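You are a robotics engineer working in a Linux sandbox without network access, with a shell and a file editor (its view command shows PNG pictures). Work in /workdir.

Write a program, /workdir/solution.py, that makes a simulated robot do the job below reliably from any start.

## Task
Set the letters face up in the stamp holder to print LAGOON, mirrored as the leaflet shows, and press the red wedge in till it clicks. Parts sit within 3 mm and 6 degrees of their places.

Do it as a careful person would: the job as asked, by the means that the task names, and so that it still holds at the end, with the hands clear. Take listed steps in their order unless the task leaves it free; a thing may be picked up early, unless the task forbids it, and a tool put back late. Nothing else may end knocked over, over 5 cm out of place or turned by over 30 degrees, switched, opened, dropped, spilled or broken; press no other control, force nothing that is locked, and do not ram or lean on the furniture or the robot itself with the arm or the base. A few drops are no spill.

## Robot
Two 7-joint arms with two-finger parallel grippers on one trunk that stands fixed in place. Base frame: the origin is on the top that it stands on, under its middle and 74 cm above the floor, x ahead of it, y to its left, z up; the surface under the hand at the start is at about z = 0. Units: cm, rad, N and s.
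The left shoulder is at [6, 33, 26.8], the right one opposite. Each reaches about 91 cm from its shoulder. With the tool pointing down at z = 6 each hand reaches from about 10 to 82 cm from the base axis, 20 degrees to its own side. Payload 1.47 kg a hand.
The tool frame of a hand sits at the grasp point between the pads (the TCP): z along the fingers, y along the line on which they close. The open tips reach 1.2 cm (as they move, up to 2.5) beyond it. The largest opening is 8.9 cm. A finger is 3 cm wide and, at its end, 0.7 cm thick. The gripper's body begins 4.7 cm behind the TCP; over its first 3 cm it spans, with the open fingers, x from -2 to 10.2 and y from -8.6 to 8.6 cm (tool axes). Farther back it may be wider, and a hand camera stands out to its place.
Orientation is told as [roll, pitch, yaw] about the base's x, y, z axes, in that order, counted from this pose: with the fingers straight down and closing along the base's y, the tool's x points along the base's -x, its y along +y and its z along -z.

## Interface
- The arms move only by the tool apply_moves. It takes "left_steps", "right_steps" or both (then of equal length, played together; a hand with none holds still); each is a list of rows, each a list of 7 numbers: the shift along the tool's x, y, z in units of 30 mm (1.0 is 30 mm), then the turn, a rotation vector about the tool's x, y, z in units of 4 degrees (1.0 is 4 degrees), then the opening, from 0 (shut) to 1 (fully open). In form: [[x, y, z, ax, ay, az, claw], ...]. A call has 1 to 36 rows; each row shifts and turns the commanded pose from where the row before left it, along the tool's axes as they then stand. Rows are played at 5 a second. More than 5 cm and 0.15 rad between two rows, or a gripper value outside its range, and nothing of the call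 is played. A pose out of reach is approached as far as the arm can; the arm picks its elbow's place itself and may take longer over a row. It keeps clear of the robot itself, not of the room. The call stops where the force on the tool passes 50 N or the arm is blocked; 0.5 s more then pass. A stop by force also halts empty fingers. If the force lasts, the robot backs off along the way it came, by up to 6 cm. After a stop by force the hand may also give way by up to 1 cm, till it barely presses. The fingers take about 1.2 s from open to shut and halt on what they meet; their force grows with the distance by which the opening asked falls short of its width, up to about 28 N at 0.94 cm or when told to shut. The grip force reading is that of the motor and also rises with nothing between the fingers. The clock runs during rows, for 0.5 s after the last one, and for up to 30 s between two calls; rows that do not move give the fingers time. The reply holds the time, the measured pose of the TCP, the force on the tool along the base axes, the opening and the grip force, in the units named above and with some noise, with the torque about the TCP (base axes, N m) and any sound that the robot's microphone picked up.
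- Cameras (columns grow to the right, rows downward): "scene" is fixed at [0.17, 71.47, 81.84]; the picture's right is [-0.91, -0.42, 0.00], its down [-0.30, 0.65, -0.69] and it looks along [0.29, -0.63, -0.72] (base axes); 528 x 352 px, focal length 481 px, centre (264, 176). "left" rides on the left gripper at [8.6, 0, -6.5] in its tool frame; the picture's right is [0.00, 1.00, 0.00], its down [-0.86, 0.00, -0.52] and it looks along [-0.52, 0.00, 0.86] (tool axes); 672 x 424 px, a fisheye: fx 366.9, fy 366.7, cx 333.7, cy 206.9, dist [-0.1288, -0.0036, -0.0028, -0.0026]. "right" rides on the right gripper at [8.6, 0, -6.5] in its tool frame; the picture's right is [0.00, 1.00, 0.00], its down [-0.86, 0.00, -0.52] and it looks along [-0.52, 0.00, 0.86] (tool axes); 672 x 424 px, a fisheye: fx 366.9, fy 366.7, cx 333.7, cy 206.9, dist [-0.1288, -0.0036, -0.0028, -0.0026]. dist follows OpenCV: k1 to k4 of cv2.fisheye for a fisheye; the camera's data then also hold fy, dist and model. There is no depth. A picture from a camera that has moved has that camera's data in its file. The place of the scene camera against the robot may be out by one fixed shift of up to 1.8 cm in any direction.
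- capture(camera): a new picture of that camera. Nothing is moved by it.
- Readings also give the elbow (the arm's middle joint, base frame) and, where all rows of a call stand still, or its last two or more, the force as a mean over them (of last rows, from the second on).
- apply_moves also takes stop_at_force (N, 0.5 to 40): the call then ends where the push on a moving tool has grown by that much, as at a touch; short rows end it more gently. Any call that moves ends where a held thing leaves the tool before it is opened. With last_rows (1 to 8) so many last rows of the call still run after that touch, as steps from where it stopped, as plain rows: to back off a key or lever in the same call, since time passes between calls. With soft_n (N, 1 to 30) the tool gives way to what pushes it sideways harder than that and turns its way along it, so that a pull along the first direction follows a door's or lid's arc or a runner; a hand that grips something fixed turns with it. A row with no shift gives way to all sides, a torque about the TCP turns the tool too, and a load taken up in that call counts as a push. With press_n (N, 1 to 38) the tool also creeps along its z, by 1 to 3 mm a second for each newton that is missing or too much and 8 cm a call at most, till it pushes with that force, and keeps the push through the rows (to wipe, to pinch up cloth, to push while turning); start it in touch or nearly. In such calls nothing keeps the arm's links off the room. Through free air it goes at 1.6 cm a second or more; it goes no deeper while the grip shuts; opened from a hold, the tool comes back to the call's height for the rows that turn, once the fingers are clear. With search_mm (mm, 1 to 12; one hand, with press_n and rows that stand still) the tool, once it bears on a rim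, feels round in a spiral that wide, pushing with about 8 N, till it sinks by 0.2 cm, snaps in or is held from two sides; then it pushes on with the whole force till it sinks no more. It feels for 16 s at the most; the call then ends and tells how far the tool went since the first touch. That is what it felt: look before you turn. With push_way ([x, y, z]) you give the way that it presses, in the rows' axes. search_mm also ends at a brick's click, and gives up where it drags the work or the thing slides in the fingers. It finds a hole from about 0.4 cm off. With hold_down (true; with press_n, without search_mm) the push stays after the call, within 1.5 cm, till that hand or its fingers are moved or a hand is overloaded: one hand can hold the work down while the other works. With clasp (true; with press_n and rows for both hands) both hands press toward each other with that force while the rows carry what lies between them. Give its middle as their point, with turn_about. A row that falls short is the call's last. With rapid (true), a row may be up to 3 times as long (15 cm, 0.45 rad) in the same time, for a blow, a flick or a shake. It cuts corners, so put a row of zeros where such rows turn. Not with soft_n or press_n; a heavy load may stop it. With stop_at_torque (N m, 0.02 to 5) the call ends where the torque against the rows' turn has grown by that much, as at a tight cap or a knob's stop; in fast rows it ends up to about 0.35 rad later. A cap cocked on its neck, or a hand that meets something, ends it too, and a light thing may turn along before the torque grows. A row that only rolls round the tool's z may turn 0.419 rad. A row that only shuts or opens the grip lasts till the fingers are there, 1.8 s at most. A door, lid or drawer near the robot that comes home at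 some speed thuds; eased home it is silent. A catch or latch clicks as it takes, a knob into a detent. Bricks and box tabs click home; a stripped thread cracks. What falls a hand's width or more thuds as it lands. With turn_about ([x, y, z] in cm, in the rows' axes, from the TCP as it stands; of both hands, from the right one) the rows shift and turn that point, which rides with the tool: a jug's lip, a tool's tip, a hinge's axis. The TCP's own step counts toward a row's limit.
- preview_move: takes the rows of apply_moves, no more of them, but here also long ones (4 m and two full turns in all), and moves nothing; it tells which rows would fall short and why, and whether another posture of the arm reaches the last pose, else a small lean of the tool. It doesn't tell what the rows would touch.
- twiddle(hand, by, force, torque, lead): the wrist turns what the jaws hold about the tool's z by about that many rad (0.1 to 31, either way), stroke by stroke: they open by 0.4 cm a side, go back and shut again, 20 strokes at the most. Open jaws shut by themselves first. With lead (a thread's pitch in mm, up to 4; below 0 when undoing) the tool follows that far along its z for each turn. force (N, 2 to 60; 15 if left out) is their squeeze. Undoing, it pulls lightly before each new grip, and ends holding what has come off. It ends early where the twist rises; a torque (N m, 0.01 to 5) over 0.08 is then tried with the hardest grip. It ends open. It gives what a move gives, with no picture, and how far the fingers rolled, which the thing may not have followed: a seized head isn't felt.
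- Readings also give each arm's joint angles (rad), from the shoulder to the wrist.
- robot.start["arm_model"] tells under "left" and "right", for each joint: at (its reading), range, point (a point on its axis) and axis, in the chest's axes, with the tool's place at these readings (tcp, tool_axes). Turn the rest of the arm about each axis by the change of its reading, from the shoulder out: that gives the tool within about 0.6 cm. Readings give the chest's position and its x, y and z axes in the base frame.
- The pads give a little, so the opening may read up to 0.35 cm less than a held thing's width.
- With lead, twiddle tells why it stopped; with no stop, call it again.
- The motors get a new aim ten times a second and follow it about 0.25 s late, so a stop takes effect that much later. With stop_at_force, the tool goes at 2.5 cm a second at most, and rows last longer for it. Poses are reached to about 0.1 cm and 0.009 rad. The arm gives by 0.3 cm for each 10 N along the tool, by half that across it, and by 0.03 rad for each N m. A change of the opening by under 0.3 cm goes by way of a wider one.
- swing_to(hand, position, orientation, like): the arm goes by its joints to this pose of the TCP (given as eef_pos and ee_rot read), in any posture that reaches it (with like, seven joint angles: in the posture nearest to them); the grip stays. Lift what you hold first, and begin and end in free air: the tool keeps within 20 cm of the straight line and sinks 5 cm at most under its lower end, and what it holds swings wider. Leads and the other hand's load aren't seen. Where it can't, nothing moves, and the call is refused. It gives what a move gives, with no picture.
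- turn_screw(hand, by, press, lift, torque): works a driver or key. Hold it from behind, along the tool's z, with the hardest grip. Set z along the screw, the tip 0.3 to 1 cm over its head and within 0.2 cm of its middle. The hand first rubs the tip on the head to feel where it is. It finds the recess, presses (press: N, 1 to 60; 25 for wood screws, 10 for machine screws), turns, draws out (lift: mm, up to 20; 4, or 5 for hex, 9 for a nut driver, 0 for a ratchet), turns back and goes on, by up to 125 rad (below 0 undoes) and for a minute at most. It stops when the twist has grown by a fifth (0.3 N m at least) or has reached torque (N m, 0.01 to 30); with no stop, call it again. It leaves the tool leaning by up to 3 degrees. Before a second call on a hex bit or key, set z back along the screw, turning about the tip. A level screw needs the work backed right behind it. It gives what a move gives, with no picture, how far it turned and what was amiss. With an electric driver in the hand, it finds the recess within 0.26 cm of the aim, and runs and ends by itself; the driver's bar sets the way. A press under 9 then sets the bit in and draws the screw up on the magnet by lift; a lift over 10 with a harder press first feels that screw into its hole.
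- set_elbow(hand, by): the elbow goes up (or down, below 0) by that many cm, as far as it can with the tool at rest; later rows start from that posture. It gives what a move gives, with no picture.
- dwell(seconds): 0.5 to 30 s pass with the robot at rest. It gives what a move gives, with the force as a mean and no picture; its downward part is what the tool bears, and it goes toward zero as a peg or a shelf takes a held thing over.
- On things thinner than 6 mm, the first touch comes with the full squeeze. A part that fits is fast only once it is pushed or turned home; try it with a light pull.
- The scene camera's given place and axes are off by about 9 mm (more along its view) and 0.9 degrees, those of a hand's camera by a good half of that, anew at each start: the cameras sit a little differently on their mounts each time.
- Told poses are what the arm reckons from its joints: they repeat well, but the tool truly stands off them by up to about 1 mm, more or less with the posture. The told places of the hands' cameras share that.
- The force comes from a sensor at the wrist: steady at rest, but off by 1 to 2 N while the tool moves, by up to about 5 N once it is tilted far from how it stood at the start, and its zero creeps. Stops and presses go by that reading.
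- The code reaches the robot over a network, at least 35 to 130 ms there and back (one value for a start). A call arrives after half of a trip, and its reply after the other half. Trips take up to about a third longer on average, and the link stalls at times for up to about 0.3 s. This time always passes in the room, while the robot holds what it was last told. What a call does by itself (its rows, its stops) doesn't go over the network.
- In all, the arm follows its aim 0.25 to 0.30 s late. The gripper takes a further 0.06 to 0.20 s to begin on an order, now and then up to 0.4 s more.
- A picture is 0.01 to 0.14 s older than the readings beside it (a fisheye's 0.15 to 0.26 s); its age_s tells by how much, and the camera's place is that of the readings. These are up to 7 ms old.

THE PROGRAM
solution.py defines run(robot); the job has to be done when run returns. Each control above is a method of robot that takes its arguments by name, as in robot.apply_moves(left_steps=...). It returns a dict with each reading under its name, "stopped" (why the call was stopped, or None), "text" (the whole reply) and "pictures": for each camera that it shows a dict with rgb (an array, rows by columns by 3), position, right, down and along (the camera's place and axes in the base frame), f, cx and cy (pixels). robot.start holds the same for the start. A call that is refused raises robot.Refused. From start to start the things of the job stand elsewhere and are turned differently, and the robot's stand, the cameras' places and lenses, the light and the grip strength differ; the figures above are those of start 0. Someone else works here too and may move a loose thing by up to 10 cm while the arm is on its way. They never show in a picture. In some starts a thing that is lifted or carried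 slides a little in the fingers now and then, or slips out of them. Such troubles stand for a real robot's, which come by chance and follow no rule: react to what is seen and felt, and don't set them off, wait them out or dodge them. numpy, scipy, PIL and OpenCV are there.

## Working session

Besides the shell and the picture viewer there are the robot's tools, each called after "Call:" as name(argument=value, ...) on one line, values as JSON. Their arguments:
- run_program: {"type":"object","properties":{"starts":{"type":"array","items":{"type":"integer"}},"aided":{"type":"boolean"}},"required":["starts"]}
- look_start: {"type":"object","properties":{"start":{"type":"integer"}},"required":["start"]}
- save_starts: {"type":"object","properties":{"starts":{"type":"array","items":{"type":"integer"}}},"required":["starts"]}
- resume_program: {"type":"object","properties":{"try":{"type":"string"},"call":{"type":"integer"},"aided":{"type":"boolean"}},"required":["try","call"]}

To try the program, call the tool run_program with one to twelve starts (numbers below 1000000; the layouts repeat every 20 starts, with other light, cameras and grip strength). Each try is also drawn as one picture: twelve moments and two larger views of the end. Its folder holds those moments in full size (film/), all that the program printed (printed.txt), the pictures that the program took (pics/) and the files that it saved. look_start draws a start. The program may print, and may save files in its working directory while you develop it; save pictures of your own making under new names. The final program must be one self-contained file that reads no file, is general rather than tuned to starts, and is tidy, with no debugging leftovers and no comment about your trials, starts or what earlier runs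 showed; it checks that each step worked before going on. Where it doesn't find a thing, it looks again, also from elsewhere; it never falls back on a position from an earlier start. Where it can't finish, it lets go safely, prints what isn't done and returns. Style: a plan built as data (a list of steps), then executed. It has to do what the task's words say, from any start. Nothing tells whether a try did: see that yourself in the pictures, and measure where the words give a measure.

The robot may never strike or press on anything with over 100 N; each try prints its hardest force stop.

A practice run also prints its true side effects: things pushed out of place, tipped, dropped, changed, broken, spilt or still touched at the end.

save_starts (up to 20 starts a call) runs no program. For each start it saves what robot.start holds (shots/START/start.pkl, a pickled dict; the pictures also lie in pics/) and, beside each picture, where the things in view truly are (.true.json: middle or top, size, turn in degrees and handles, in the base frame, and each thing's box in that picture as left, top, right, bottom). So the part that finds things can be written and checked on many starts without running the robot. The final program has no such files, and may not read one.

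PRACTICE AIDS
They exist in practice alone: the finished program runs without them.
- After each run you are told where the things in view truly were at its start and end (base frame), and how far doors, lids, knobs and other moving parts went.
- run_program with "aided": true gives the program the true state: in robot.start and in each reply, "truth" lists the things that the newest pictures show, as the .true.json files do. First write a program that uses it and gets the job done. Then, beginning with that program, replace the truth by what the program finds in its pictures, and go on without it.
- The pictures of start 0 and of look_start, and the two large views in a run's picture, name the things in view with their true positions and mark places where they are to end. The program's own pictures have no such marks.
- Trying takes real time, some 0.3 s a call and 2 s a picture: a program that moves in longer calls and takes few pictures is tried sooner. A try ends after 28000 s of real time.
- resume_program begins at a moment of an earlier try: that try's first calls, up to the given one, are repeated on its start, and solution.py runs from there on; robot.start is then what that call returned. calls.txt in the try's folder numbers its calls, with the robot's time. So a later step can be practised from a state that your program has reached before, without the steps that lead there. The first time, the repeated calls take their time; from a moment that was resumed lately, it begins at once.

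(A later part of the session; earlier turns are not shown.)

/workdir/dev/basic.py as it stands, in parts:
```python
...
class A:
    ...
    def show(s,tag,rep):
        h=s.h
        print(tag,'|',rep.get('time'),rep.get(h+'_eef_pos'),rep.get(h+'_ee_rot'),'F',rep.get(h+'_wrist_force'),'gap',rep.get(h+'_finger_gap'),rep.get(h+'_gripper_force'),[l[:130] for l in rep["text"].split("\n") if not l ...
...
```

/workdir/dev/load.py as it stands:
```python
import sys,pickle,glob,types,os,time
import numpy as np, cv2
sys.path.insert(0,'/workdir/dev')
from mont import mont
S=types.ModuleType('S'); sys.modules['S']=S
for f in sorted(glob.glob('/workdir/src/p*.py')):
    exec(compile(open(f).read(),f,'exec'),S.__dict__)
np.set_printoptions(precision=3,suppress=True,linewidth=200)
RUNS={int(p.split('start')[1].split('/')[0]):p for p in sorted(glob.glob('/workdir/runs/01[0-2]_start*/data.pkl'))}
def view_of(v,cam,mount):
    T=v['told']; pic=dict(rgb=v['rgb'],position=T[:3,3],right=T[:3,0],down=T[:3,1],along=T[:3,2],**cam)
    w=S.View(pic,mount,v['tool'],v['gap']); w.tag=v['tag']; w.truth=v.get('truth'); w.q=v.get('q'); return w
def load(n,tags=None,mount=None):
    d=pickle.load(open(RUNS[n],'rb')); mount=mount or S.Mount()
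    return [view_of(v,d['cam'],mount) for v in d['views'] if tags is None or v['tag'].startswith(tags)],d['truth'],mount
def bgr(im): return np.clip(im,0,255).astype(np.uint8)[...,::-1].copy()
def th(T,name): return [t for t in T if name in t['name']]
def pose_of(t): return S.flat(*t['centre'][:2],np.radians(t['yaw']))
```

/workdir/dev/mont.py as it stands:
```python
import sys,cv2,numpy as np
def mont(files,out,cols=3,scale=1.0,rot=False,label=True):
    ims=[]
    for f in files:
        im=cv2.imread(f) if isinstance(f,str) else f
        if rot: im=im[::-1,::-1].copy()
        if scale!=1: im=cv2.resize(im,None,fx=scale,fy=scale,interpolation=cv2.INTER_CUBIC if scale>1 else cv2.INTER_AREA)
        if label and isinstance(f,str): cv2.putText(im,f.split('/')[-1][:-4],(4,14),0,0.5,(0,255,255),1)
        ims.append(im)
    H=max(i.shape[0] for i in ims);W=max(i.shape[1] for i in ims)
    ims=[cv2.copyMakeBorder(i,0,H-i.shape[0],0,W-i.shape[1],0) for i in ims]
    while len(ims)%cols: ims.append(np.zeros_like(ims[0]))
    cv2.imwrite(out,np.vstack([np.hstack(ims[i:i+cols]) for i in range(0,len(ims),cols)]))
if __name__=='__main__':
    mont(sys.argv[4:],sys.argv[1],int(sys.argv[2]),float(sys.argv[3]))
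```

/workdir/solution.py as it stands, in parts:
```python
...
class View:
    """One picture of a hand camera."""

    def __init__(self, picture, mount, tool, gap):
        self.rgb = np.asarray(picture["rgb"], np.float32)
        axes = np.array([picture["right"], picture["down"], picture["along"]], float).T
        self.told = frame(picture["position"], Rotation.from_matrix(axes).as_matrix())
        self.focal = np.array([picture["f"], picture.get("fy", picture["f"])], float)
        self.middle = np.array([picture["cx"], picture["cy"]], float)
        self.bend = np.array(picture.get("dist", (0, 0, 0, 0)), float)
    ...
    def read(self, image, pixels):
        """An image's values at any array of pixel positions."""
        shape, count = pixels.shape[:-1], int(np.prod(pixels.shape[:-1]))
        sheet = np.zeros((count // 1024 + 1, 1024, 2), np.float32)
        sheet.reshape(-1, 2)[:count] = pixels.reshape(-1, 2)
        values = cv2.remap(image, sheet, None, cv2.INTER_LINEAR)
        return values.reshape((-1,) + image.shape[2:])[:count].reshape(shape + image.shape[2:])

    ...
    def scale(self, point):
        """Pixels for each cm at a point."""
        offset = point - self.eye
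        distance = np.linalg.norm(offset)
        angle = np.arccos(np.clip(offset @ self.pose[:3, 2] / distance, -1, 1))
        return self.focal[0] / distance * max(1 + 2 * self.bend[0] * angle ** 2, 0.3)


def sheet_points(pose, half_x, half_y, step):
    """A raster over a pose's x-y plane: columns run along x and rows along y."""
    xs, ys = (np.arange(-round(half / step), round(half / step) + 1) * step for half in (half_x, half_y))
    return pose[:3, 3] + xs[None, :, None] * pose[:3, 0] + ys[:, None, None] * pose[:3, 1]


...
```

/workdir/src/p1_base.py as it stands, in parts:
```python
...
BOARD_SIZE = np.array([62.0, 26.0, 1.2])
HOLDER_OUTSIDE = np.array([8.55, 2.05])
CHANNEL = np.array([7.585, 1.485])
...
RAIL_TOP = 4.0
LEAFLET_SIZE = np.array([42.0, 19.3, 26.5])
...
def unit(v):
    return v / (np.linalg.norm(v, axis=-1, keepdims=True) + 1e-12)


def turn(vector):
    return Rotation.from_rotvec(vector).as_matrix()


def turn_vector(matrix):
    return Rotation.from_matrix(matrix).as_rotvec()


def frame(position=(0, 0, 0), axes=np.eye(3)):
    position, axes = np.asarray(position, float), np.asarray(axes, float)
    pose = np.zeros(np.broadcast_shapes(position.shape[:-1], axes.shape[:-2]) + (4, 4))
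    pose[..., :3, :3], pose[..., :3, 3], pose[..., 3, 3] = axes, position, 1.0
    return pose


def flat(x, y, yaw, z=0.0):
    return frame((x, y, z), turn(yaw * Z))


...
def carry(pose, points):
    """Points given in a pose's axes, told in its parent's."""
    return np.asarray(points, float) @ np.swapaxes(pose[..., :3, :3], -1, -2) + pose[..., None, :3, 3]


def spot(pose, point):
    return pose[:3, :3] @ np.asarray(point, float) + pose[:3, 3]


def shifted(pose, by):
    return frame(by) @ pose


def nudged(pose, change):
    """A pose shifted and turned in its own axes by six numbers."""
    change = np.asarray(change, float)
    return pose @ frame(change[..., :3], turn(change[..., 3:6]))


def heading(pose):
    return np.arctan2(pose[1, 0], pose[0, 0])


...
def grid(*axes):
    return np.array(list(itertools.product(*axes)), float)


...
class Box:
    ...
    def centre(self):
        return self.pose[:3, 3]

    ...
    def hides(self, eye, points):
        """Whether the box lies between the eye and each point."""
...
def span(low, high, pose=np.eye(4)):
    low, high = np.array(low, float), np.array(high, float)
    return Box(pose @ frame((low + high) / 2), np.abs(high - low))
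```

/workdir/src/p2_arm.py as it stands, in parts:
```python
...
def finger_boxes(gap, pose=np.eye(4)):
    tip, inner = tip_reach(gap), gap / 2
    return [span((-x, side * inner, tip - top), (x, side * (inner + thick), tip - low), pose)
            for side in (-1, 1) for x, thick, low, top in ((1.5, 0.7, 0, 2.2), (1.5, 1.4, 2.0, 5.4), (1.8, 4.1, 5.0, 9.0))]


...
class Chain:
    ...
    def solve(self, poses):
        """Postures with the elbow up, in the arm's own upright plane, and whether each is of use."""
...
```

View /workdir/m.png

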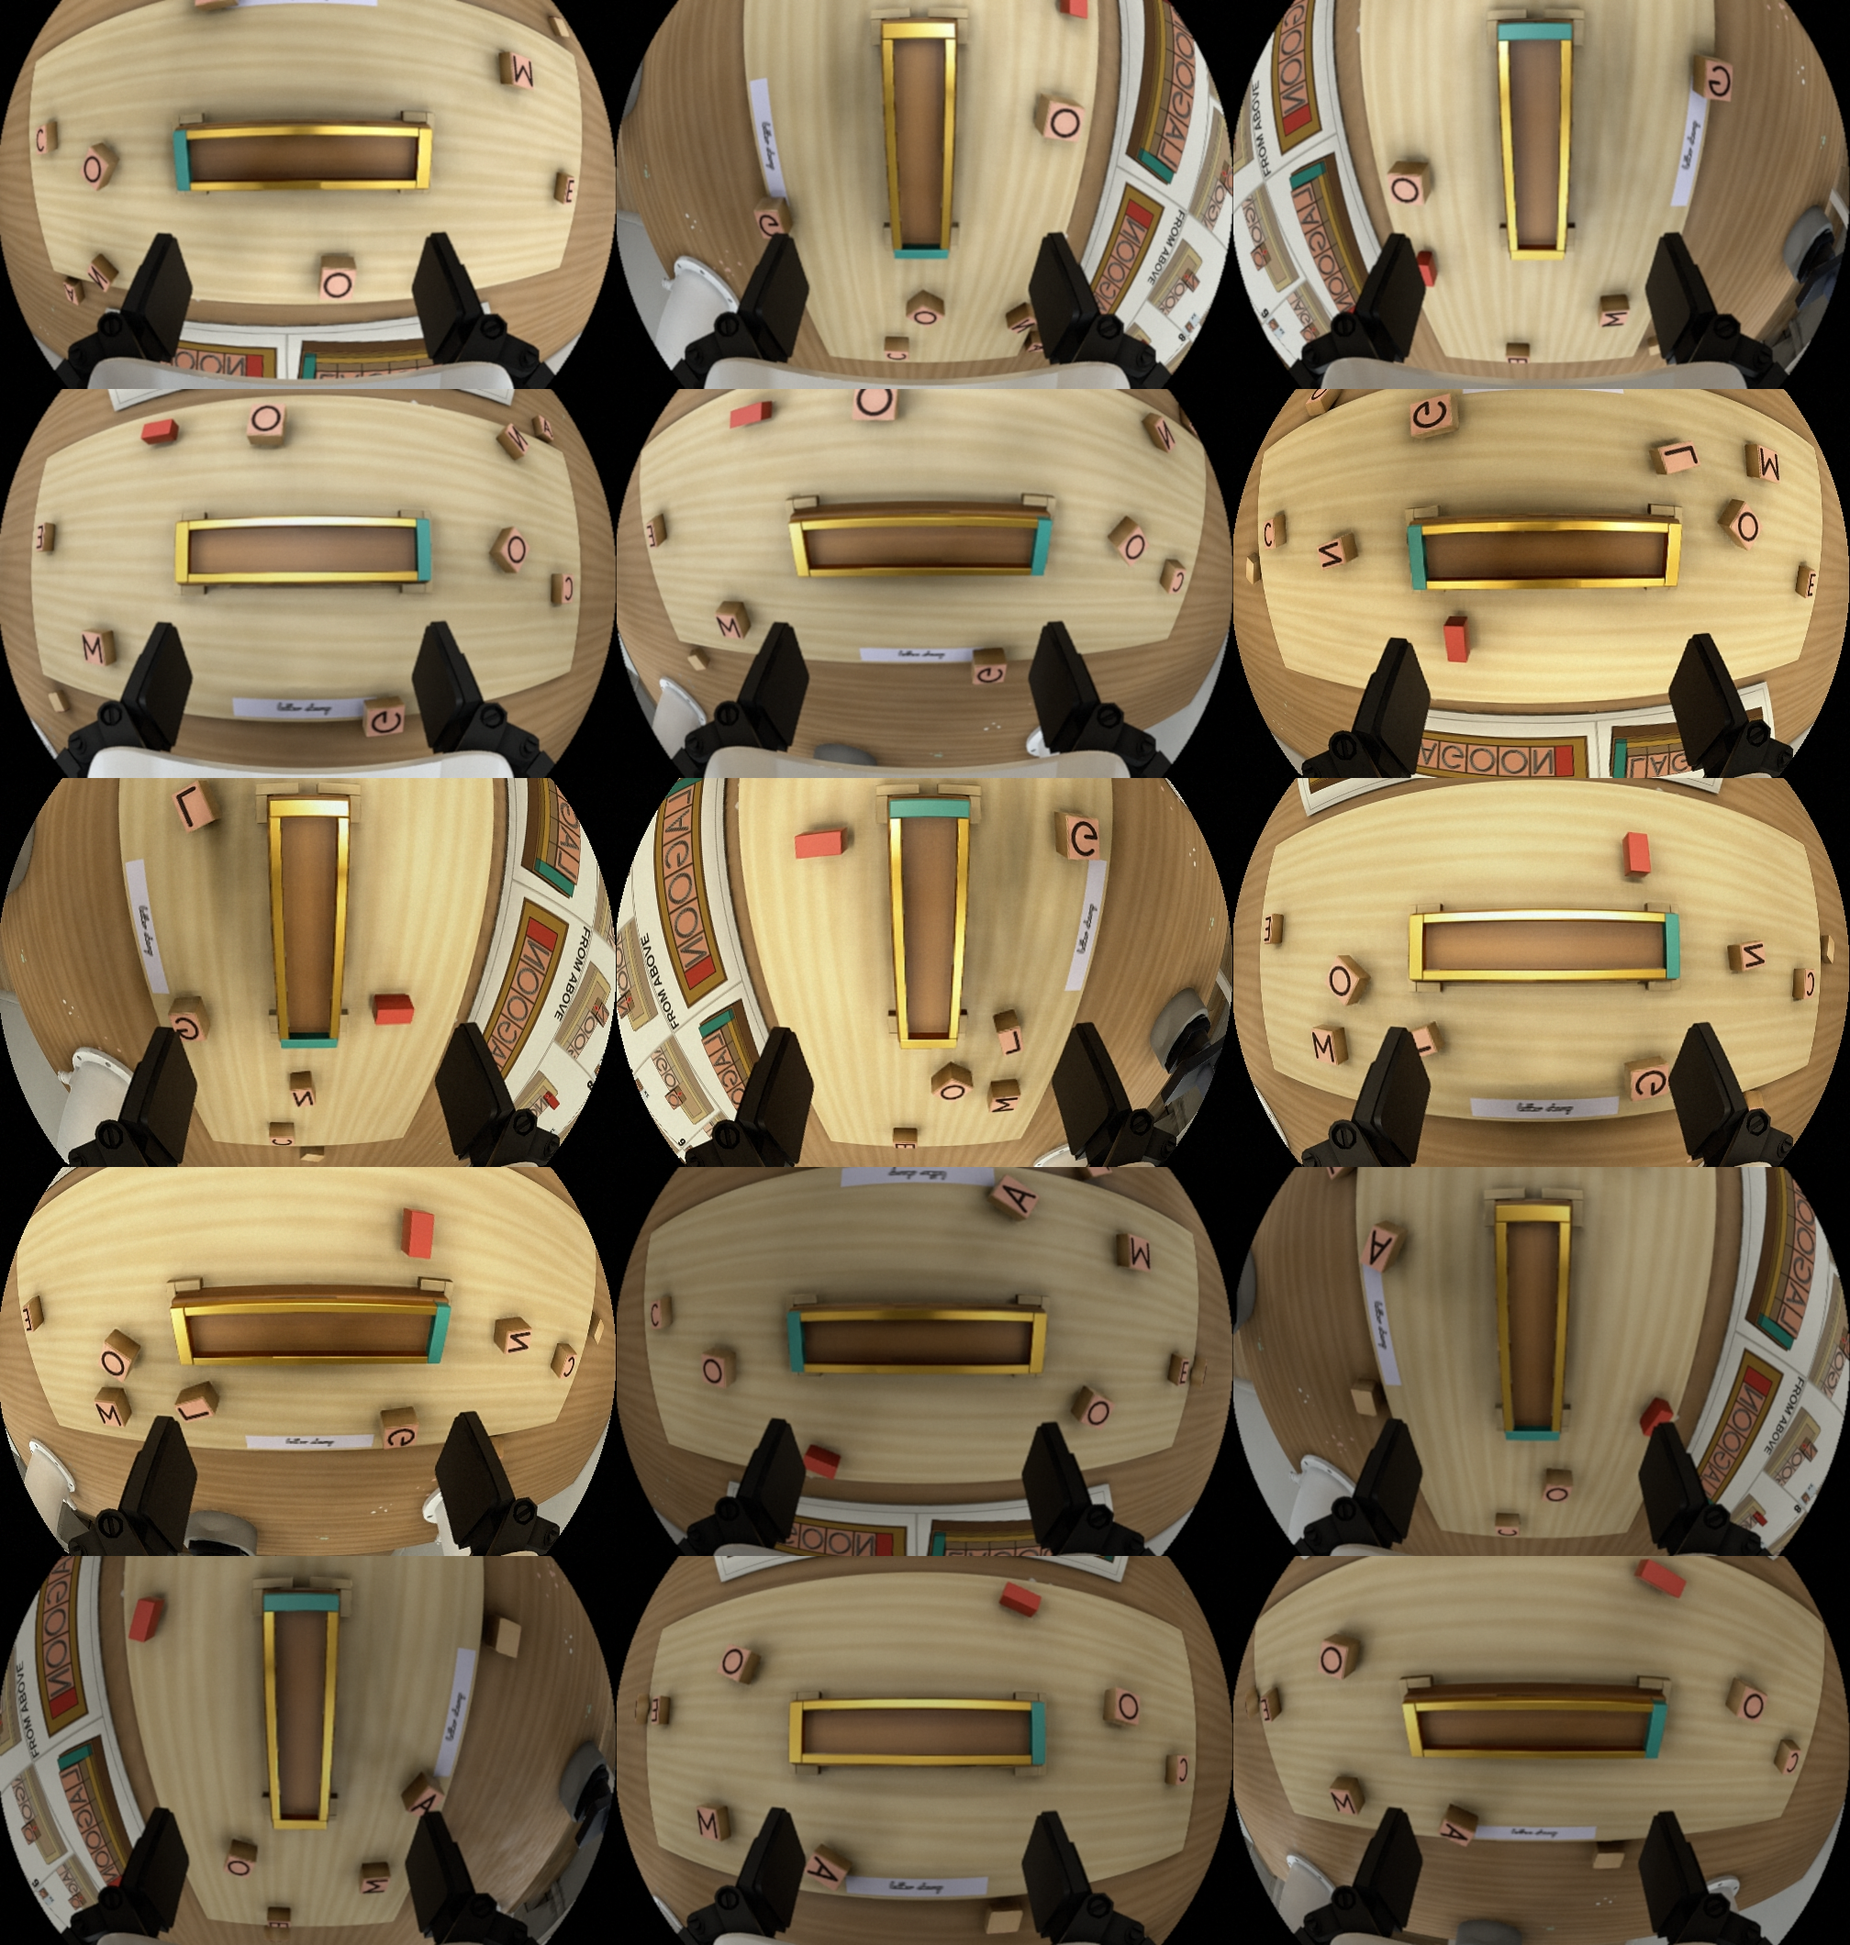

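```bash
cd /workdir && cat > src/p3_view.py <<'E'

# ------------------------------------------------------------------ pictures

class Mount:
    """How a hand camera truly sits, as a correction to its told pose, and the cast of its colours."""

    def __init__(self):
        self.change = np.zeros(6)
        self.cast = np.zeros(2)


class View:
    """One picture of a hand camera."""

    def __init__(self, picture, mount, tool, gap):
        self.rgb = np.asarray(picture["rgb"], np.float32)
        axes = np.array([picture["right"], picture["down"], picture["along"]], float).T
        self.told = frame(picture["position"], Rotation.from_matrix(axes).as_matrix())
        self.focal = np.array([picture["f"], picture.get("fy", picture["f"])], float)
        self.middle = np.array([picture["cx"], picture["cy"]], float)
        self.bend = np.array(picture.get("dist", (0, 0, 0, 0)), float)
        self.mount, self.tool, self.gap = mount, tool, gap
        self.smooth = cv2.GaussianBlur(self.rgb, (0, 0), 0.7)
        self.align()

    def align(self):
        """Takes up the mount's latest corrections and marks the pixels that show the room and not the hand."""
        self.pose = nudged(self.told, self.mount.change)
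        self.eye = self.pose[:3, 3]
        self.tones = tones(self.smooth) - np.float32([0, *self.mount.cast])
        rows, cols = np.indices(self.rgb.shape[:2])
        free = (np.hypot(cols - self.middle[0], rows - self.middle[1]) < 0.875 * self.focal[0]).astype(np.uint8)
        lattice = grid(*[np.linspace(-0.5, 0.5, 4)] * 3)
        for part in finger_boxes(self.gap, self.tool) + [span((-2.2, -5, -4.6), (2.2, 5, -6), self.tool)]:
            outline = self.pixels(carry(part.pose, lattice * (part.size + 0.12)))
            cv2.fillConvexPoly(free, cv2.convexHull(outline.astype(np.int32)), 0)
        free[:3], free[-3:], free[:, :3], free[:, -3:] = 0, 0, 0, 0
        self.free = free

    def pixels(self, points, pose=None):
        pose = self.pose if pose is None else pose
        local = (np.asarray(points, float) - pose[:3, 3]) @ pose[:3, :3]
        aside = np.hypot(local[..., 0], local[..., 1]) + 1e-9
        angle = np.arctan2(aside, local[..., 2])
        square = np.minimum(angle, 1.2) ** 2
        bent = angle * np.polyval([*self.bend[::-1], 1.0], square)
        return local[..., :2] * (bent / aside)[..., None] * self.focal + self.middle

    def read(self, image, pixels):
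        """An image's values at any array of pixel positions."""
        shape, count = pixels.shape[:-1], int(np.prod(pixels.shape[:-1]))
        sheet = np.zeros((count // 1024 + 1, 1024, 2), np.float32)
        sheet.reshape(-1, 2)[:count] = pixels.reshape(-1, 2)
        values = cv2.remap(image, sheet, None, cv2.INTER_LINEAR)
        return values.reshape((-1,) + image.shape[2:])[:count].reshape(shape + image.shape[2:])

    def tones_at(self, points):
        return self.read(self.tones, self.pixels(points))

    def shows(self, points, blockers=()):
        points = np.asarray(points, float)
        seen = self.read(self.free, self.pixels(points)) > 0
        for box in blockers:
            seen &= ~box.hides(self.eye, points)
        return seen

    def scale(self, point):
        """Pixels for each cm at a point."""
        offset = point - self.eye
        distance = np.linalg.norm(offset, axis=-1)
        angle = np.arccos(np.clip(offset @ self.pose[:3, 2] / distance, -1, 1))
        return self.focal[0] / distance * np.maximum(1 + 2 * self.bend[0] * angle ** 2, 0.3)


def tones(rgb):
    """Colours as logarithms: lightness, red over green, green over blue. Shade changes only the first."""
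    mix = np.float32([[0.4, 1, 0], [0.45, -1, 1], [0.15, 0, -1]])
    return np.log(np.asarray(rgb, np.float32) + 8) @ mix


def sheet_points(pose, half_x, half_y, step):
    """A raster over a pose's x-y plane: columns run along x and rows along y."""
    xs, ys = (np.arange(-round(half / step), round(half / step) + 1) * step for half in (half_x, half_y))
    return pose[:3, 3] + xs[None, :, None] * pose[:3, 0] + ys[:, None, None] * pose[:3, 1]


def match_sheet(view, image, pattern, step, centre, reach, yaws):
    """Where near a point a level pattern lies: (likeness, pose)."""
    half = (np.array(pattern.shape[1::-1]) - 1) / 2 * step
    best = (-1.0, None)
    for yaw in yaws:
        sheet = flat(centre[0], centre[1], yaw, centre[2])
        picture = view.read(image, view.pixels(sheet_points(sheet, *(half + round(reach / step) * step), step)))
        likeness = cv2.matchTemplate(picture, pattern, cv2.TM_CCOEFF_NORMED)
        _, top, _, place = cv2.minMaxLoc(likeness)
        if top > best[0]:
            best = (top, sheet @ frame((*(np.array(place) - round(reach / step)) * step, 0)))
    return best


# ------------------------------------------------------------------ fitting outlines to pictures

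class Outline:
    """Points along a thing's edges. A line is (start, end, ways): it shows to an eye on the side of either way."""

    def __init__(self, edges, strokes=(), step=0.35):
        rows = []
        for is_stroke, (start, end, ways) in [(0, edge) for edge in edges] + [(1, stroke) for stroke in strokes]:
            start, end = np.array(start, float), np.array(end, float)
            count = max(1, round(np.linalg.norm(end - start) / step))
            rows += [[*start + (end - start) * (i + 0.5) / count, *unit(end - start), *unit(np.array(ways[0], float)),
                      *unit(np.array(ways[-1], float)), is_stroke] for i in range(count)]
        self.points, self.along, self.way, self.other_way, stroke = np.split(np.array(rows), [3, 6, 9, 12], 1)
        self.stroke = stroke[:, 0] > 0

    def project(self, view, pose, blockers=()):
        """For one pose or many: the points' pixels, their edges' directions in the picture, and which of them show."""
        points, axes = carry(pose, self.points), np.swapaxes(pose[..., :3, :3], -1, -2)
        pixels = view.pixels(points)
        along = unit(view.pixels(points + 0.01 * self.along @ axes) - pixels)
        sight = unit(view.eye - points) @ pose[..., :3, :3]
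        facing = np.maximum(np.sum(sight * self.way, -1), np.sum(sight * self.other_way, -1)) > 0.12
        shown = facing & (np.abs(np.sum(sight * self.along, -1)) < 0.95) & (view.read(view.free, pixels) > 0)
        for box in blockers:
            shown &= ~box.hides(view.eye, points)
        return pixels, along, shown


@dataclass
class Trace:
    """The edges that one picture shows near an outline."""
    view: View
    points: np.ndarray
    pixels: np.ndarray
    across: np.ndarray
    expected: int

    def misses(self, pose, camera=None, slip=0.0):
        return np.sum((self.view.pixels(carry(pose, self.points), camera) + slip - self.pixels) * self.across, -1)


def trace(view, outline, pose, reach, blockers=(), slip=0.0):
    """Seeks each point's edge, or the middle of its dark stroke, within so many pixels across it."""
    pixels, along, shown = outline.project(view, pose, blockers)
    pixels, along, stroke = pixels[shown] + slip, along[shown], outline.stroke[shown]
    across = along[:, ::-1] * [1, -1]
    flank = int(np.clip(round(2 * 0.2 * view.scale(pose[:3, 3])), 3, 16))
    count = int(2 * reach) + 1
    offsets = np.arange(-count - flank, count + flank + 1) / 2
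    spots = pixels[:, None] + offsets[:, None] * across[:, None]
    profile = np.mean([view.read(view.smooth, spots + run * along[:, None]) for run in (-2, -1, 0, 1, 2)], 0)

    def at(shift):
        return profile[:, flank + shift:flank + shift + 2 * count + 1]

    step = (at(2) - at(-2)) / (profile.mean(1, keepdims=True) + 8)
    step = np.sqrt(step.mean(-1) ** 2 + 6 * step.var(-1))
    dip = ((at(flank) + at(-flank)) / 2 - (at(-1) + at(0) + at(1)) / 3).mean(-1) / (profile.mean((1, 2))[:, None] + 8)
    strength = np.where(stroke[:, None], dip, step)
    before, here, after = strength[:, :-2], strength[:, 1:-1], strength[:, 2:]
    offsets = offsets[flank + 1:-flank - 1]
    worth = np.where((here >= before) & (here > after), np.clip(here, 0, 0.3) * np.exp(-(offsets / reach) ** 2), 0)
    pick = np.arange(len(worth)), worth.argmax(1)
    fine = 0.25 * (before - after)[pick] / np.minimum((before - 2 * here + after)[pick], -1e-9)
    pixels = pixels + (offsets[pick[1]] + np.clip(fine, -0.3, 0.3))[:, None] * across
    found = (worth[pick] > 0) & (here[pick] > 0.045) & (view.read(view.free, pixels) > 0)
    return Trace(view, outline.points[shown][found], pixels[found], across[found], int(shown.sum()))


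def adjust(misses, sigmas, change, rounds=3):
    """Robust least squares: the change that best nulls the misses (pixels), given how large its parts may be."""
    for _ in range(rounds):
        now = misses(change)
        if not len(now):
            break
        slope = np.stack([(misses(change + 1e-4 * part) - now) / 1e-4 for part in np.eye(len(sigmas))], 1)
        weight = 1 / (1 + (now / max(0.6, 1.5 * np.median(np.abs(now)))) ** 2)
        change = change - np.linalg.solve(slope.T @ (slope * weight[:, None]) + np.diag(sigmas ** -2),
                                          slope.T @ (weight * now) + change / sigmas ** 2)
    return change


def moved(pose, change, axes=np.eye(3)):
    """A pose shifted and turned about its own origin by six numbers told in the given axes."""
    change = np.asarray(change, float)
    return frame(pose[:3, 3] + change[..., :3] @ axes.T, turn(change[..., 3:6] @ axes.T) @ pose[:3, :3])


LEVEL = np.array([2.0, 2.0, 0.004, 0.001, 0.001, 1.0])
LOOSE = np.array([1.0, 1.0, 1.0, 0.3, 0.3, 0.3])


@dataclass
class Fit:
    pose: np.ndarray
    support: float
    slips: np.ndarray


def fit_outline(outline, pose, views, give, reaches=(0.25, 0.15, 0.1), blockers=(), axes=np.eye(3)):
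    """Draws an outline to the pictures' edges. Its support is the share of its points that have found theirs."""
    scales = [view.scale(pose[:3, 3]) for view in views]
    sigmas = np.r_[give, np.repeat(scales, 2) * 0.02]
    change = np.zeros(len(sigmas))

    def misses(trial):
        placed = moved(pose, trial, axes)
        return np.concatenate([t.misses(placed, slip=slip) for t, slip in zip(traces, trial[6:].reshape(-1, 2))])

    for reach in reaches:
        traces = [trace(view, outline, moved(pose, change, axes), max(2.0, reach * scale), blockers, slip)
                  for view, scale, slip in zip(views, scales, change[6:].reshape(-1, 2))]
        change = adjust(misses, sigmas, change, 2)
    support = np.sum(1 / (1 + (misses(change) / 1.2) ** 4)) / max(sum(t.expected for t in traces), 12)
    return Fit(moved(pose, change, axes), float(support), change[6:].reshape(-1, 2))

E
cat > src/p4_fixed.py <<'E'

# ------------------------------------------------------------------ the holder, the board and the leaflet

BOARD_RGB = (200, 184, 133)
LEAFLET_LEAN = np.radians(20)


def holder_outline():
    """The rim's inner edges, and its outer ones where the wall below them is turned away."""
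    edges = []
    for sign in (-1, 1):
        for out, along in ((X, Y), (Y, X)):
            half = along * (CHANNEL @ along[:2] - 0.25)
            for size, way in ((CHANNEL, Z), (HOLDER_OUTSIDE, -sign * out + 0.06 * Z)):
                middle = sign * out * (size @ out[:2]) + RAIL_TOP * Z
                edges += [(middle - half, middle + half, [way])] * (2 if out is X else 1)
    return Outline(edges, step=0.4)


HOLDER_OUTLINE = holder_outline()


def holder_pattern(step):
    x, y, _ = np.moveaxis(sheet_points(np.eye(4), 10, 3.5, step), -1, 0)
    paint = np.tile(np.float32(BOARD_RGB), x.shape + (1,))
    rim = (np.abs(x) < HOLDER_OUTSIDE[0]) & (np.abs(y) < HOLDER_OUTSIDE[1])
    paint[rim] = (215, 185, 85)
    paint[rim & (x > CHANNEL[0])] = (75, 160, 140)
    paint[(np.abs(x) < CHANNEL[0]) & (np.abs(y) < CHANNEL[1])] = (125, 88, 55)
    return cv2.GaussianBlur(tones(paint), (0, 0), 0.7)


def spot_holder(view, near=None):
    """The holder's pose from one picture, sought about every teal patch or else near a pose; None where it isn't."""
    if near is None:
        sheet = sheet_points(frame((35, 0, RAIL_TOP)), 30, 50, 0.25)
        teal = (view.tones_at(sheet)[..., 1] < -0.25) & view.shows(sheet)
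        _, labels, stats, _ = cv2.connectedComponentsWithStats(teal.astype(np.uint8))
        stops = [sheet[labels == i].mean(0) for i in range(1, len(stats)) if 20 < stats[i, 4] < 150]
        guesses = [(stop - 8.05 * turn(yaw * Z)[:, 0], 1.0, [yaw])
                   for stop in stops for yaw in np.radians(np.arange(0, 360, 4))]
    else:
        guesses = [(spot(near, RAIL_TOP * Z), 3.0, heading(near) + np.radians(np.arange(-4, 5)))]
    step = 0.25 if near is None else 0.125
    found = [match_sheet(view, view.tones, holder_pattern(step), step, *guess) for guess in guesses]
    likeness, pose = max(found, key=lambda match: match[0], default=(0, None))
    return shifted(pose, -RAIL_TOP * Z) if likeness > 0.5 else None


def calibrate(views, holder):
    """Finds how the camera sits on the hand from pictures of the holder; gives the holder's pose, or None."""
    mount, traces = views[0].mount, []
    for view in views:
        rough = spot_holder(view, holder)
        if rough is not None:
            fit = fit_outline(HOLDER_OUTLINE, rough, [view], LOOSE * [1, 1, 1, 0.03, 0.03, 1])
            traces += [trace(view, HOLDER_OUTLINE, fit.pose, 2.0)] * (fit.support > 0.5)
    if len(traces) < 3:
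        return None
    sigmas = np.r_[[0.3] * 3, [0.006] * 3, LEVEL, np.tile([0.012] * 3 + [0.0004] * 3, len(traces))]
    change = np.r_[mount.change, np.zeros(len(sigmas) - 6)]

    def misses(trial):
        return np.concatenate([t.misses(moved(holder, trial[6:12]), nudged(t.view.told, trial[:6] + own))
                               for t, own in zip(traces, trial[12:].reshape(-1, 6))])

    change = adjust(misses, sigmas, change, 8)
    if np.median(np.abs(misses(change))) > 0.8:
        return None
    holder = moved(holder, change[6:12])
    board = sheet_points(shifted(holder, BOARD_SIZE[2] * Z), 20, 11, 1.0)
    seen = np.concatenate([t.view.tones_at(board)[t.view.shows(board)] for t in traces])
    mount.change, mount.cast = change[:6], mount.cast + (np.median(seen, 0) - tones(BOARD_RGB))[1:]
    for view in views:
        view.align()
    return flat(holder[0, 3], holder[1, 3], heading(holder))


def leaflet_front(pose):
    """The leaflet's printed side, from the pose of the middle of its foot: x along the foot, z up the sheet."""
    return pose @ frame(axes=turn(-LEAFLET_LEAN * X))


def spot_leaflet(views, holder):
    """The pose of the middle of the leaflet's foot: where a white margin borders on the table. None if unseen."""
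    half = LEAFLET_SIZE[0] / 2
    rim = [((x, 0, 0), Z) for x in np.linspace(-half + 1, half - 1, 14)]
    rim += [((side * half, 0, z), -side * X) for side in (-1, 1) for z in np.linspace(1, 13, 7)]
    points, inward = np.array(rim).swapaxes(0, 1)
    best, likeness = holder @ frame((0, 18, 0)), 0
    for steps in ((np.arange(-14, 14.1, 1), np.arange(-5, 8.1, 0.5), np.radians(np.arange(-10, 11, 2))),
                  (np.arange(-1, 1.1, 0.2), np.arange(-0.6, 0.7, 0.15), np.radians(np.arange(-2, 2.1, 0.5)))):
        changes = grid(steps[0], steps[1], [0], [0], [0], steps[2])
        poses, total, count = nudged(best, changes), 0, 0
        for view in views:
            white = np.clip((0.3 - view.tones[..., 1:].sum(-1)) / 0.15, 0, 1) * (view.smooth.min(-1) > 45)
            white = cv2.morphologyEx(white.astype(np.float32), cv2.MORPH_CLOSE, np.ones((7, 7), np.uint8))
            inner, outer = (view.pixels(carry(leaflet_front(poses), points + inward * by)) for by in (0.4, -0.4))
            seen = view.read(view.free, inner) * view.read(view.free, outer)
            total = total + np.sum((view.read(white, inner) - view.read(white, outer)) * seen, 1)
            count = count + seen.sum(1)
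        scores = total / (count + 4)
        likeness = scores.max()
        best = nudged(best, np.average(changes, 0, np.exp((scores - likeness) / 0.01)))
    return best if likeness > 0.3 else None

E
cat > dev/t6.py <<'E'
import sys; sys.path.insert(0,'/workdir/dev')
from load import *
out={}
for n in RUNS:
    vs,T,m=load(n,('over','cal','survey')); t0=time.time()
    H=S.spot_holder(vs[0]); tt=th(T,'stamp holder')[0]
    F=S.spot_leaflet(vs[:1],H); t1=time.time()
    H2=S.calibrate([v for v in vs if v.tag in('over','cal')],H); t2=time.time()
    for v in vs: v.align()
    F2=S.spot_leaflet([v for v in vs if v.tag!='cal'],H2); t3=time.time()
    tl=th(T,'leaflet')[0]; Ft=pose_of(tl)@S.frame((0,-9.65,0))
    e=lambda A,B:np.r_[(A-B)[:2,3],np.degrees(S.heading(A)-S.heading(B))]
    print(n,'H0',e(H,pose_of(tt)),'H',e(H2,pose_of(tt)),'F',e(F,Ft),e(F2,Ft),'mount',m.change[:3],np.degrees(m.change[3:]),'cast',m.cast,'t %.1f %.1f %.1f'%(t1-t0,t2-t1,t3-t2))
    out[n]=(H2,F2,m.change,m.cast)
pickle.dump(out,open('/workdir/dev/cal.pkl','wb'))
E
python3 dev/t6.py
```

```text
1 H0 [ 0.367  0.901 -2.   ] H [ 0.196 -0.06  -0.614] F [ 9.163 -0.603 -0.83 ] [ 0.621 -0.019 -0.243] mount [ 0.156 -0.009  0.797] [ 0.065 -0.727 -0.15 ] cast [ 0.049 -0.069] t 0.3 0.4 0.6
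11 H0 [-0.331 -0.848  2.   ] H [-0.16  -0.069 -0.016] F [0.367 5.738 0.363] [ 0.165 -0.351  0.439] mount [0.202 0.239 0.018] [0.085 0.719 0.095] cast [ 0.064 -0.019] t 0.3 0.5 0.5Traceback (most recent call last):
  File "/workdir/dev/t6.py", line 7, in <module>
    F=S.spot_leaflet(vs[:1],H); t1=time.time()
  File "/workdir/src/p4_fixed.py", line 90, in spot_leaflet
    best, likeness = holder @ frame((0, 18, 0)), 0
                     ~~~~~~~^~~~~~~~~~~~~~~~~~~
ValueError: matmul: Input operand 0 does not have enough dimensions (has 0, gufunc core with signature (n?,k),(k,m?)->(n?,m?) requires 1)
```

```bash
cd /workdir && cat > dev/t7.py <<'E'
import sys; sys.path.insert(0,'/workdir/dev')
from load import *
def draw(v,outline,pose,t=None,half=(340,110),Zm=3,slip=0):
    im=cv2.resize(bgr(v.rgb),None,fx=Zm,fy=Zm,interpolation=cv2.INTER_CUBIC)
    px,al,sh=outline.project(v,pose); px=px+slip
    for p in px[sh]: cv2.circle(im,tuple(np.int32((p+.5)*Zm)),1,(255,0,0),-1)
    if t is not None:
        for p in t.pixels: cv2.circle(im,tuple(np.int32((p+.5)*Zm)),1,(0,0,255),-1)
    lo=np.maximum(px.min(0)-15,0).astype(int)*Zm; hi=(px.max(0)+15).astype(int)*Zm
    im=im[lo[1]:hi[1],lo[0]:hi[0]]
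    return im
if __name__=='__main__':
  for n in RUNS:
    vs,T,m=load(n,('over',)); v=vs[0]; tt=th(T,'stamp holder')[0]; H=pose_of(tt)
    print(n,v.tones_at(S.carry(H,[(8.05,0,4),(0,0,4),(0,1.75,4),(0,6,1.2),(0,-18,0)])).tolist().__repr__()[:0],np.round(v.tones_at(S.carry(H,[(8.05,0,4),(0,0,4),(0,1.75,4),(0,6,1.2),(0,-18,0)])),2).ravel(), S.match_sheet(v,v.tones,S.holder_pattern(.25),.25,S.spot(H,(0,0,4)),2,np.radians(np.arange(-96,-84,2)))[0])
  vs,T,m=load(1,('over','cal')); H=S.spot_holder(vs[0]); ims=[]
  for v in vs:
    r=S.spot_holder(v,H); f=S.fit_outline(S.HOLDER_OUTLINE,r,[v],S.LOOSE*[1,1,1,.03,.03,1]); print(f.support,f.pose[:3,3],np.degrees(S.turn_vector(f.pose[:3,:3])))
    im=draw(v,S.HOLDER_OUTLINE,f.pose,S.trace(v,S.HOLDER_OUTLINE,f.pose,2.0))
    ims.append(im if im.shape[1]>im.shape[0] else np.rot90(im).copy())
  mont(ims,'m.png',2,1)
E
python3 dev/t7.py
```

```text
1  [ 4.28 -0.04  0.25  4.74  0.27  0.28  4.78  0.2   0.7   5.19  0.11  0.22  4.39  0.25  0.32] 0.6144134998321533
11  [4.49 0.18 0.31 4.82 0.32 0.36 5.2  0.13 0.41 5.27 0.15 0.3  4.85 0.25 0.35] 0.6353387236595154
13  [ 5.11 -0.34  0.09  5.08  0.23  0.29  5.45  0.02  0.18  5.39  0.1   0.26  4.81  0.21  0.34] 0.3205210864543915
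14  [ 4.51 -0.06  0.18  4.59  0.22  0.28  4.98  0.07  0.21  5.14  0.14  0.17  4.71  0.18  0.31] 0.622882604598999
17  [ 4.59 -0.09  0.21  4.97  0.27  0.35  5.52  0.01  0.14  5.45  0.11  0.27  5.06  0.22  0.33] 0.6390049457550049
18  [4.35 0.02 0.19 4.54 0.26 0.34 5.   0.17 0.7  4.95 0.1  0.26 4.54 0.2  0.31] 0.6027929186820984
19  [ 4.95 -0.31  0.02  5.    0.26  0.19  5.5   0.03  0.07  5.36  0.14  0.19  4.77  0.26  0.25] 0.5368425846099854
3  [ 4.72 -0.56  0.13  4.61  0.26  0.42  5.12  0.12  0.28  5.3   0.11  0.28  4.79  0.22  0.37] 0.6626904010772705
5  [ 4.99 -0.47  0.04  4.74  0.14  0.46  5.19  0.09  0.23  5.31  0.08  0.2   4.82  0.18  0.28] 0.41418376564979553
6  [ 5.1  -0.35  0.15  4.91  0.25  0.37  5.22  0.13  0.34  5.37  0.06  0.29  4.74  0.24  0.43] 0.30243924260139465
7  [ 4.84 -0.39  0.12  4.96  0.29  0.34  5.16  0.11  0.42  5.31  0.14  0.28  4.82  0.24  0.34] 0.5182324647903442
8  [ 4.98 -0.57  0.05  4.92  0.31  0.3   5.44  0.05  0.59  5.37  0.15  0.25  4.84  0.27  0.3 ] 0.7551835179328918
0.8989225176270076 [32.035 -1.361  0.31 ] [  0.01   -0.178 -90.732]
0.6419874801547841 [31.997 -2.16   0.268] [  0.09   -0.652 -90.849]
0.6681577291853179 [32.065 -1.473  1.009] [  1.551   1.429 -89.978]Traceback (most recent call last):
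  File "/workdir/dev/t7.py", line 18, in <module>
    r=S.spot_holder(v,H); f=S.fit_outline(S.HOLDER_OUTLINE,r,[v],S.LOOSE*[1,1,1,.03,.03,1]); print(f.support,f.pose[:3,3],np.degrees(S.turn_vector(f.pose[:3,:3])))
                            ~~~~~~~~~~~~~^^^^^^^^^^^^^^^^^^^^^^^^^^^^^^^^^^^^^^^^^^^^^^^^^^
  File "/workdir/src/p3_view.py", line 202, in fit_outline
    scales = [view.scale(pose[:3, 3]) for view in views]
                         ~~~~^^^^^^^
TypeError: 'NoneType' object is not subscriptable
```

View /workdir/m.png

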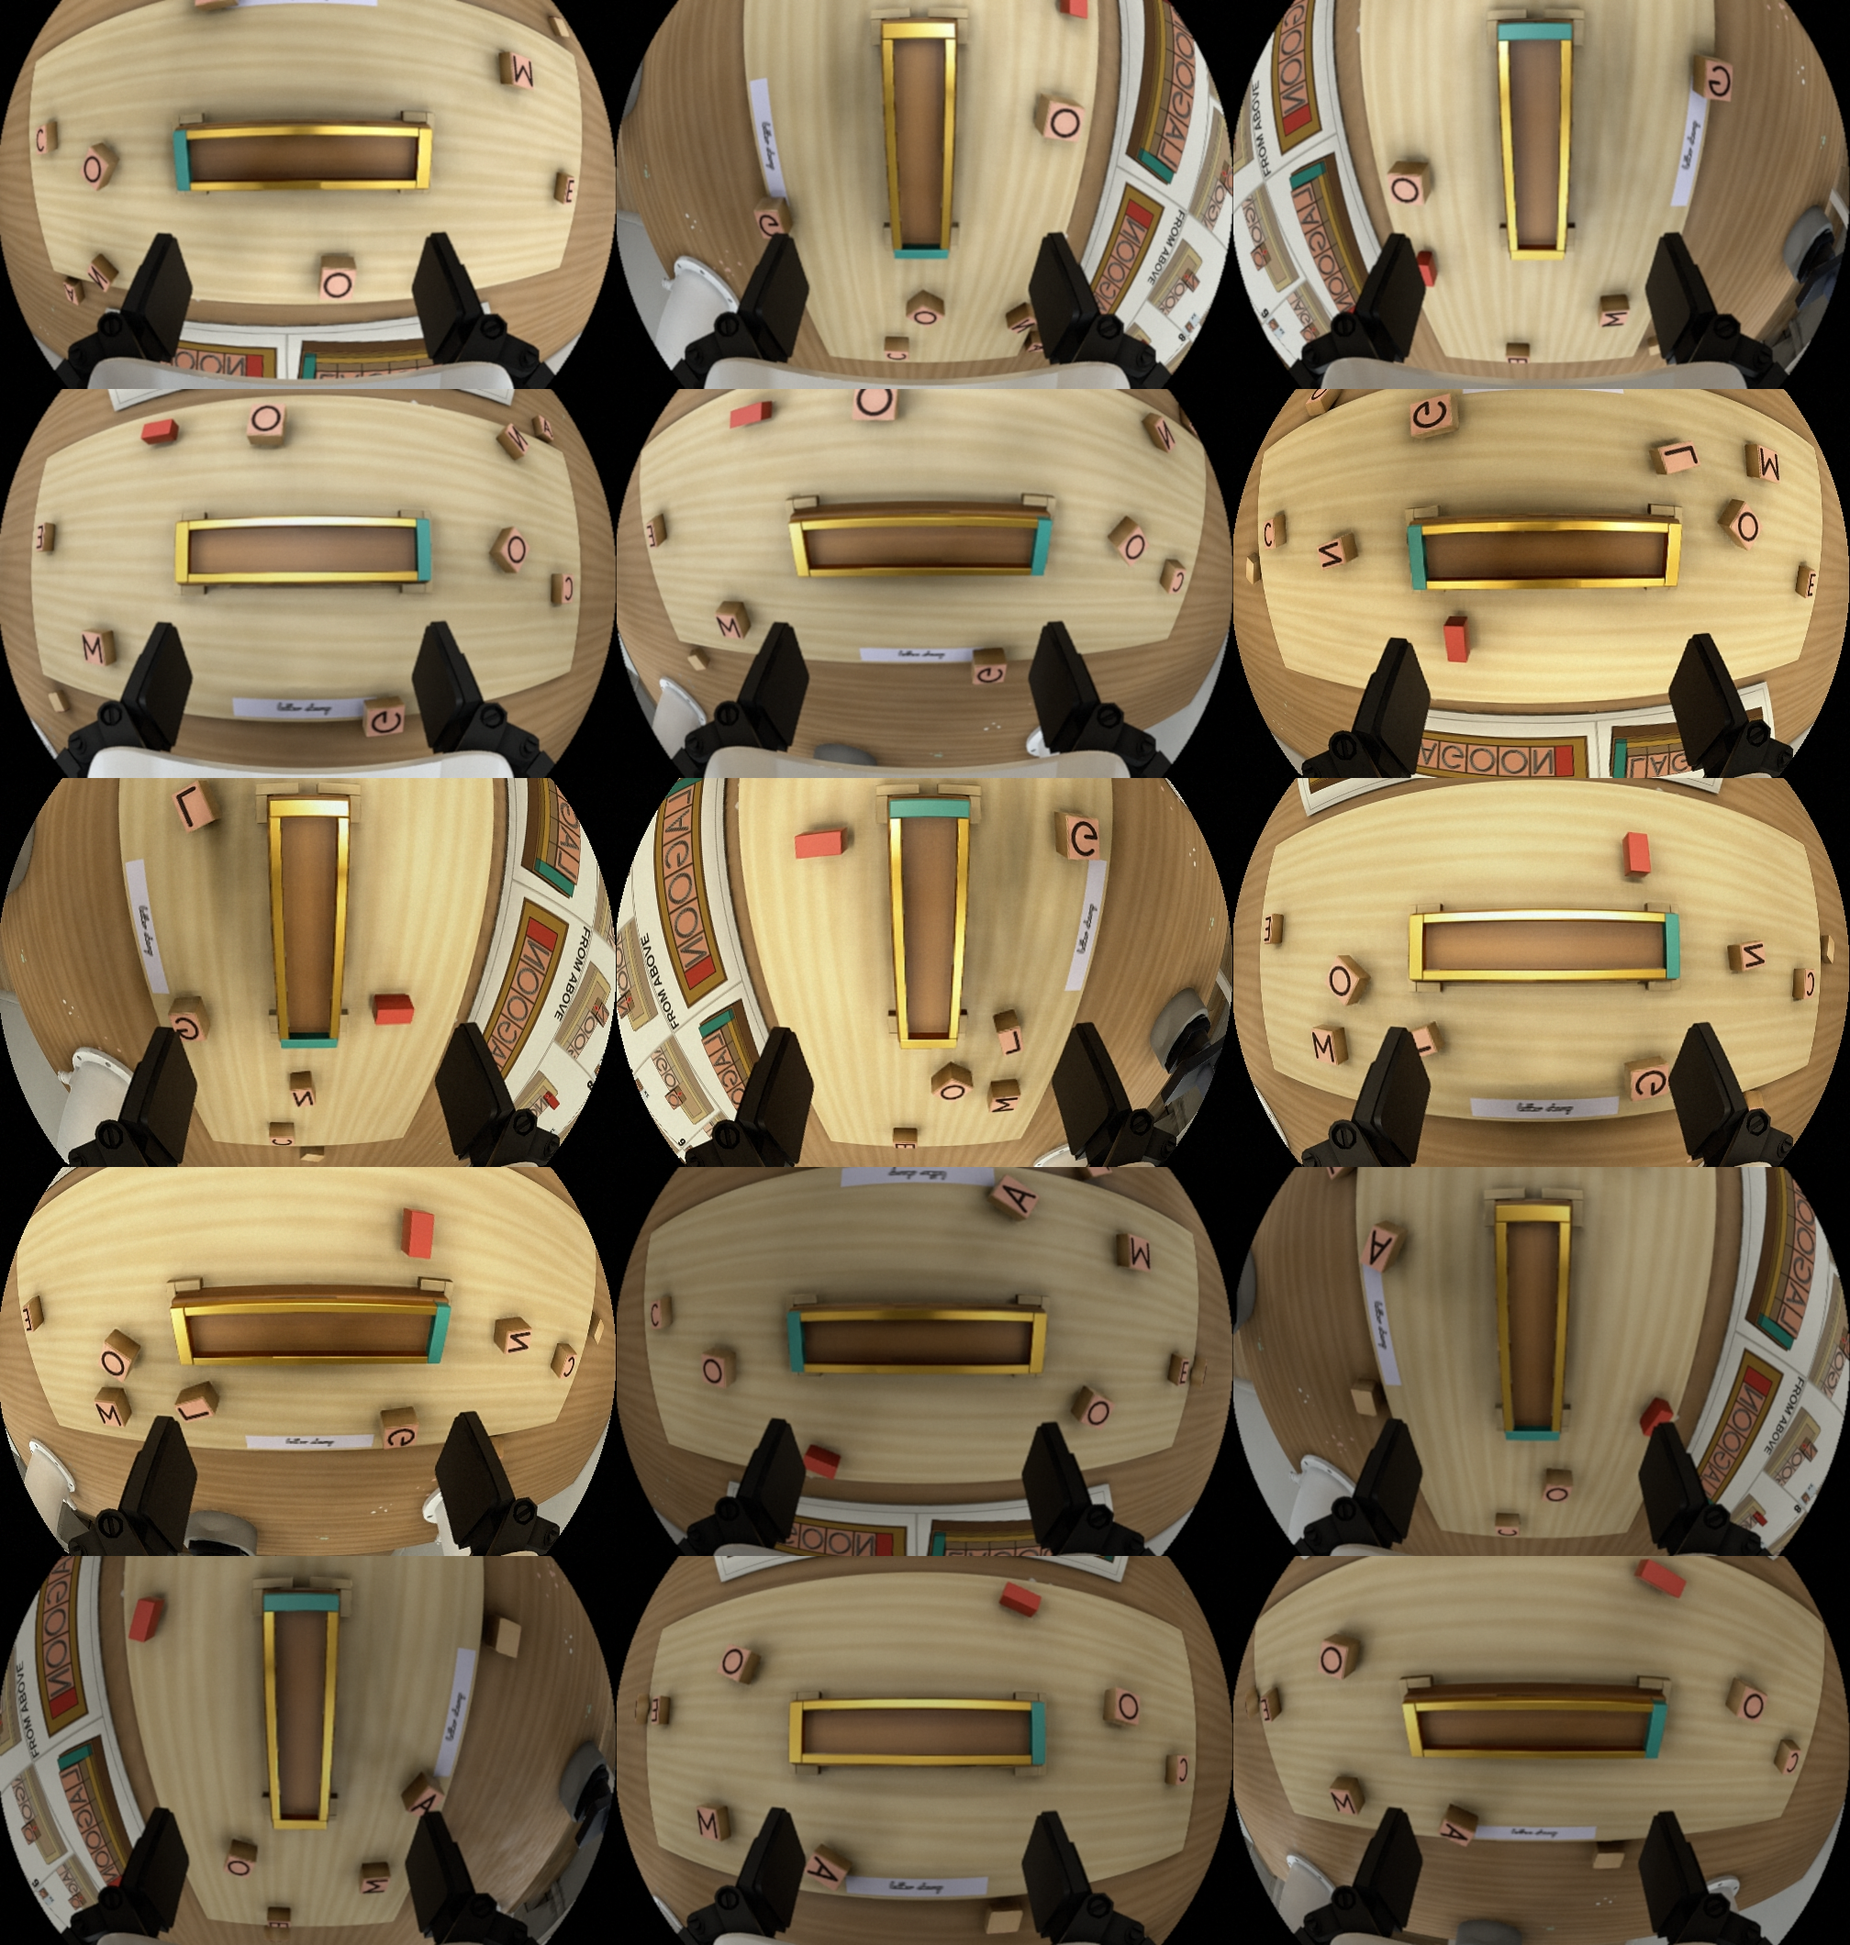

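```bash
cd /workdir && python3 - <<'E'
import sys; sys.path.insert(0,'/workdir/dev')
from load import *
ims=[]
for n in (1,13,6,18,5):
    vs,T,m=load(n,('over','cal')); H=pose_of(th(T,'stamp holder')[0])
    for v in vs[:4]:
        px=v.pixels(S.sheet_points(S.shifted(H,4*S.Z),11,4,0.05)); t=v.read(v.tones,px); t=t-np.median(t.reshape(-1,3),0)
        g=lambda a:np.repeat(np.clip(128+a,0,255).astype(np.uint8)[...,None],3,2)
        ims.append(np.hstack([bgr(v.read(v.rgb,px)),g(t[...,0]*120),g(t[...,1]*400),g(t[...,2]*200)]))
mont(ims,'m.png',1,0.6)
E
```

```text
(no output)
```

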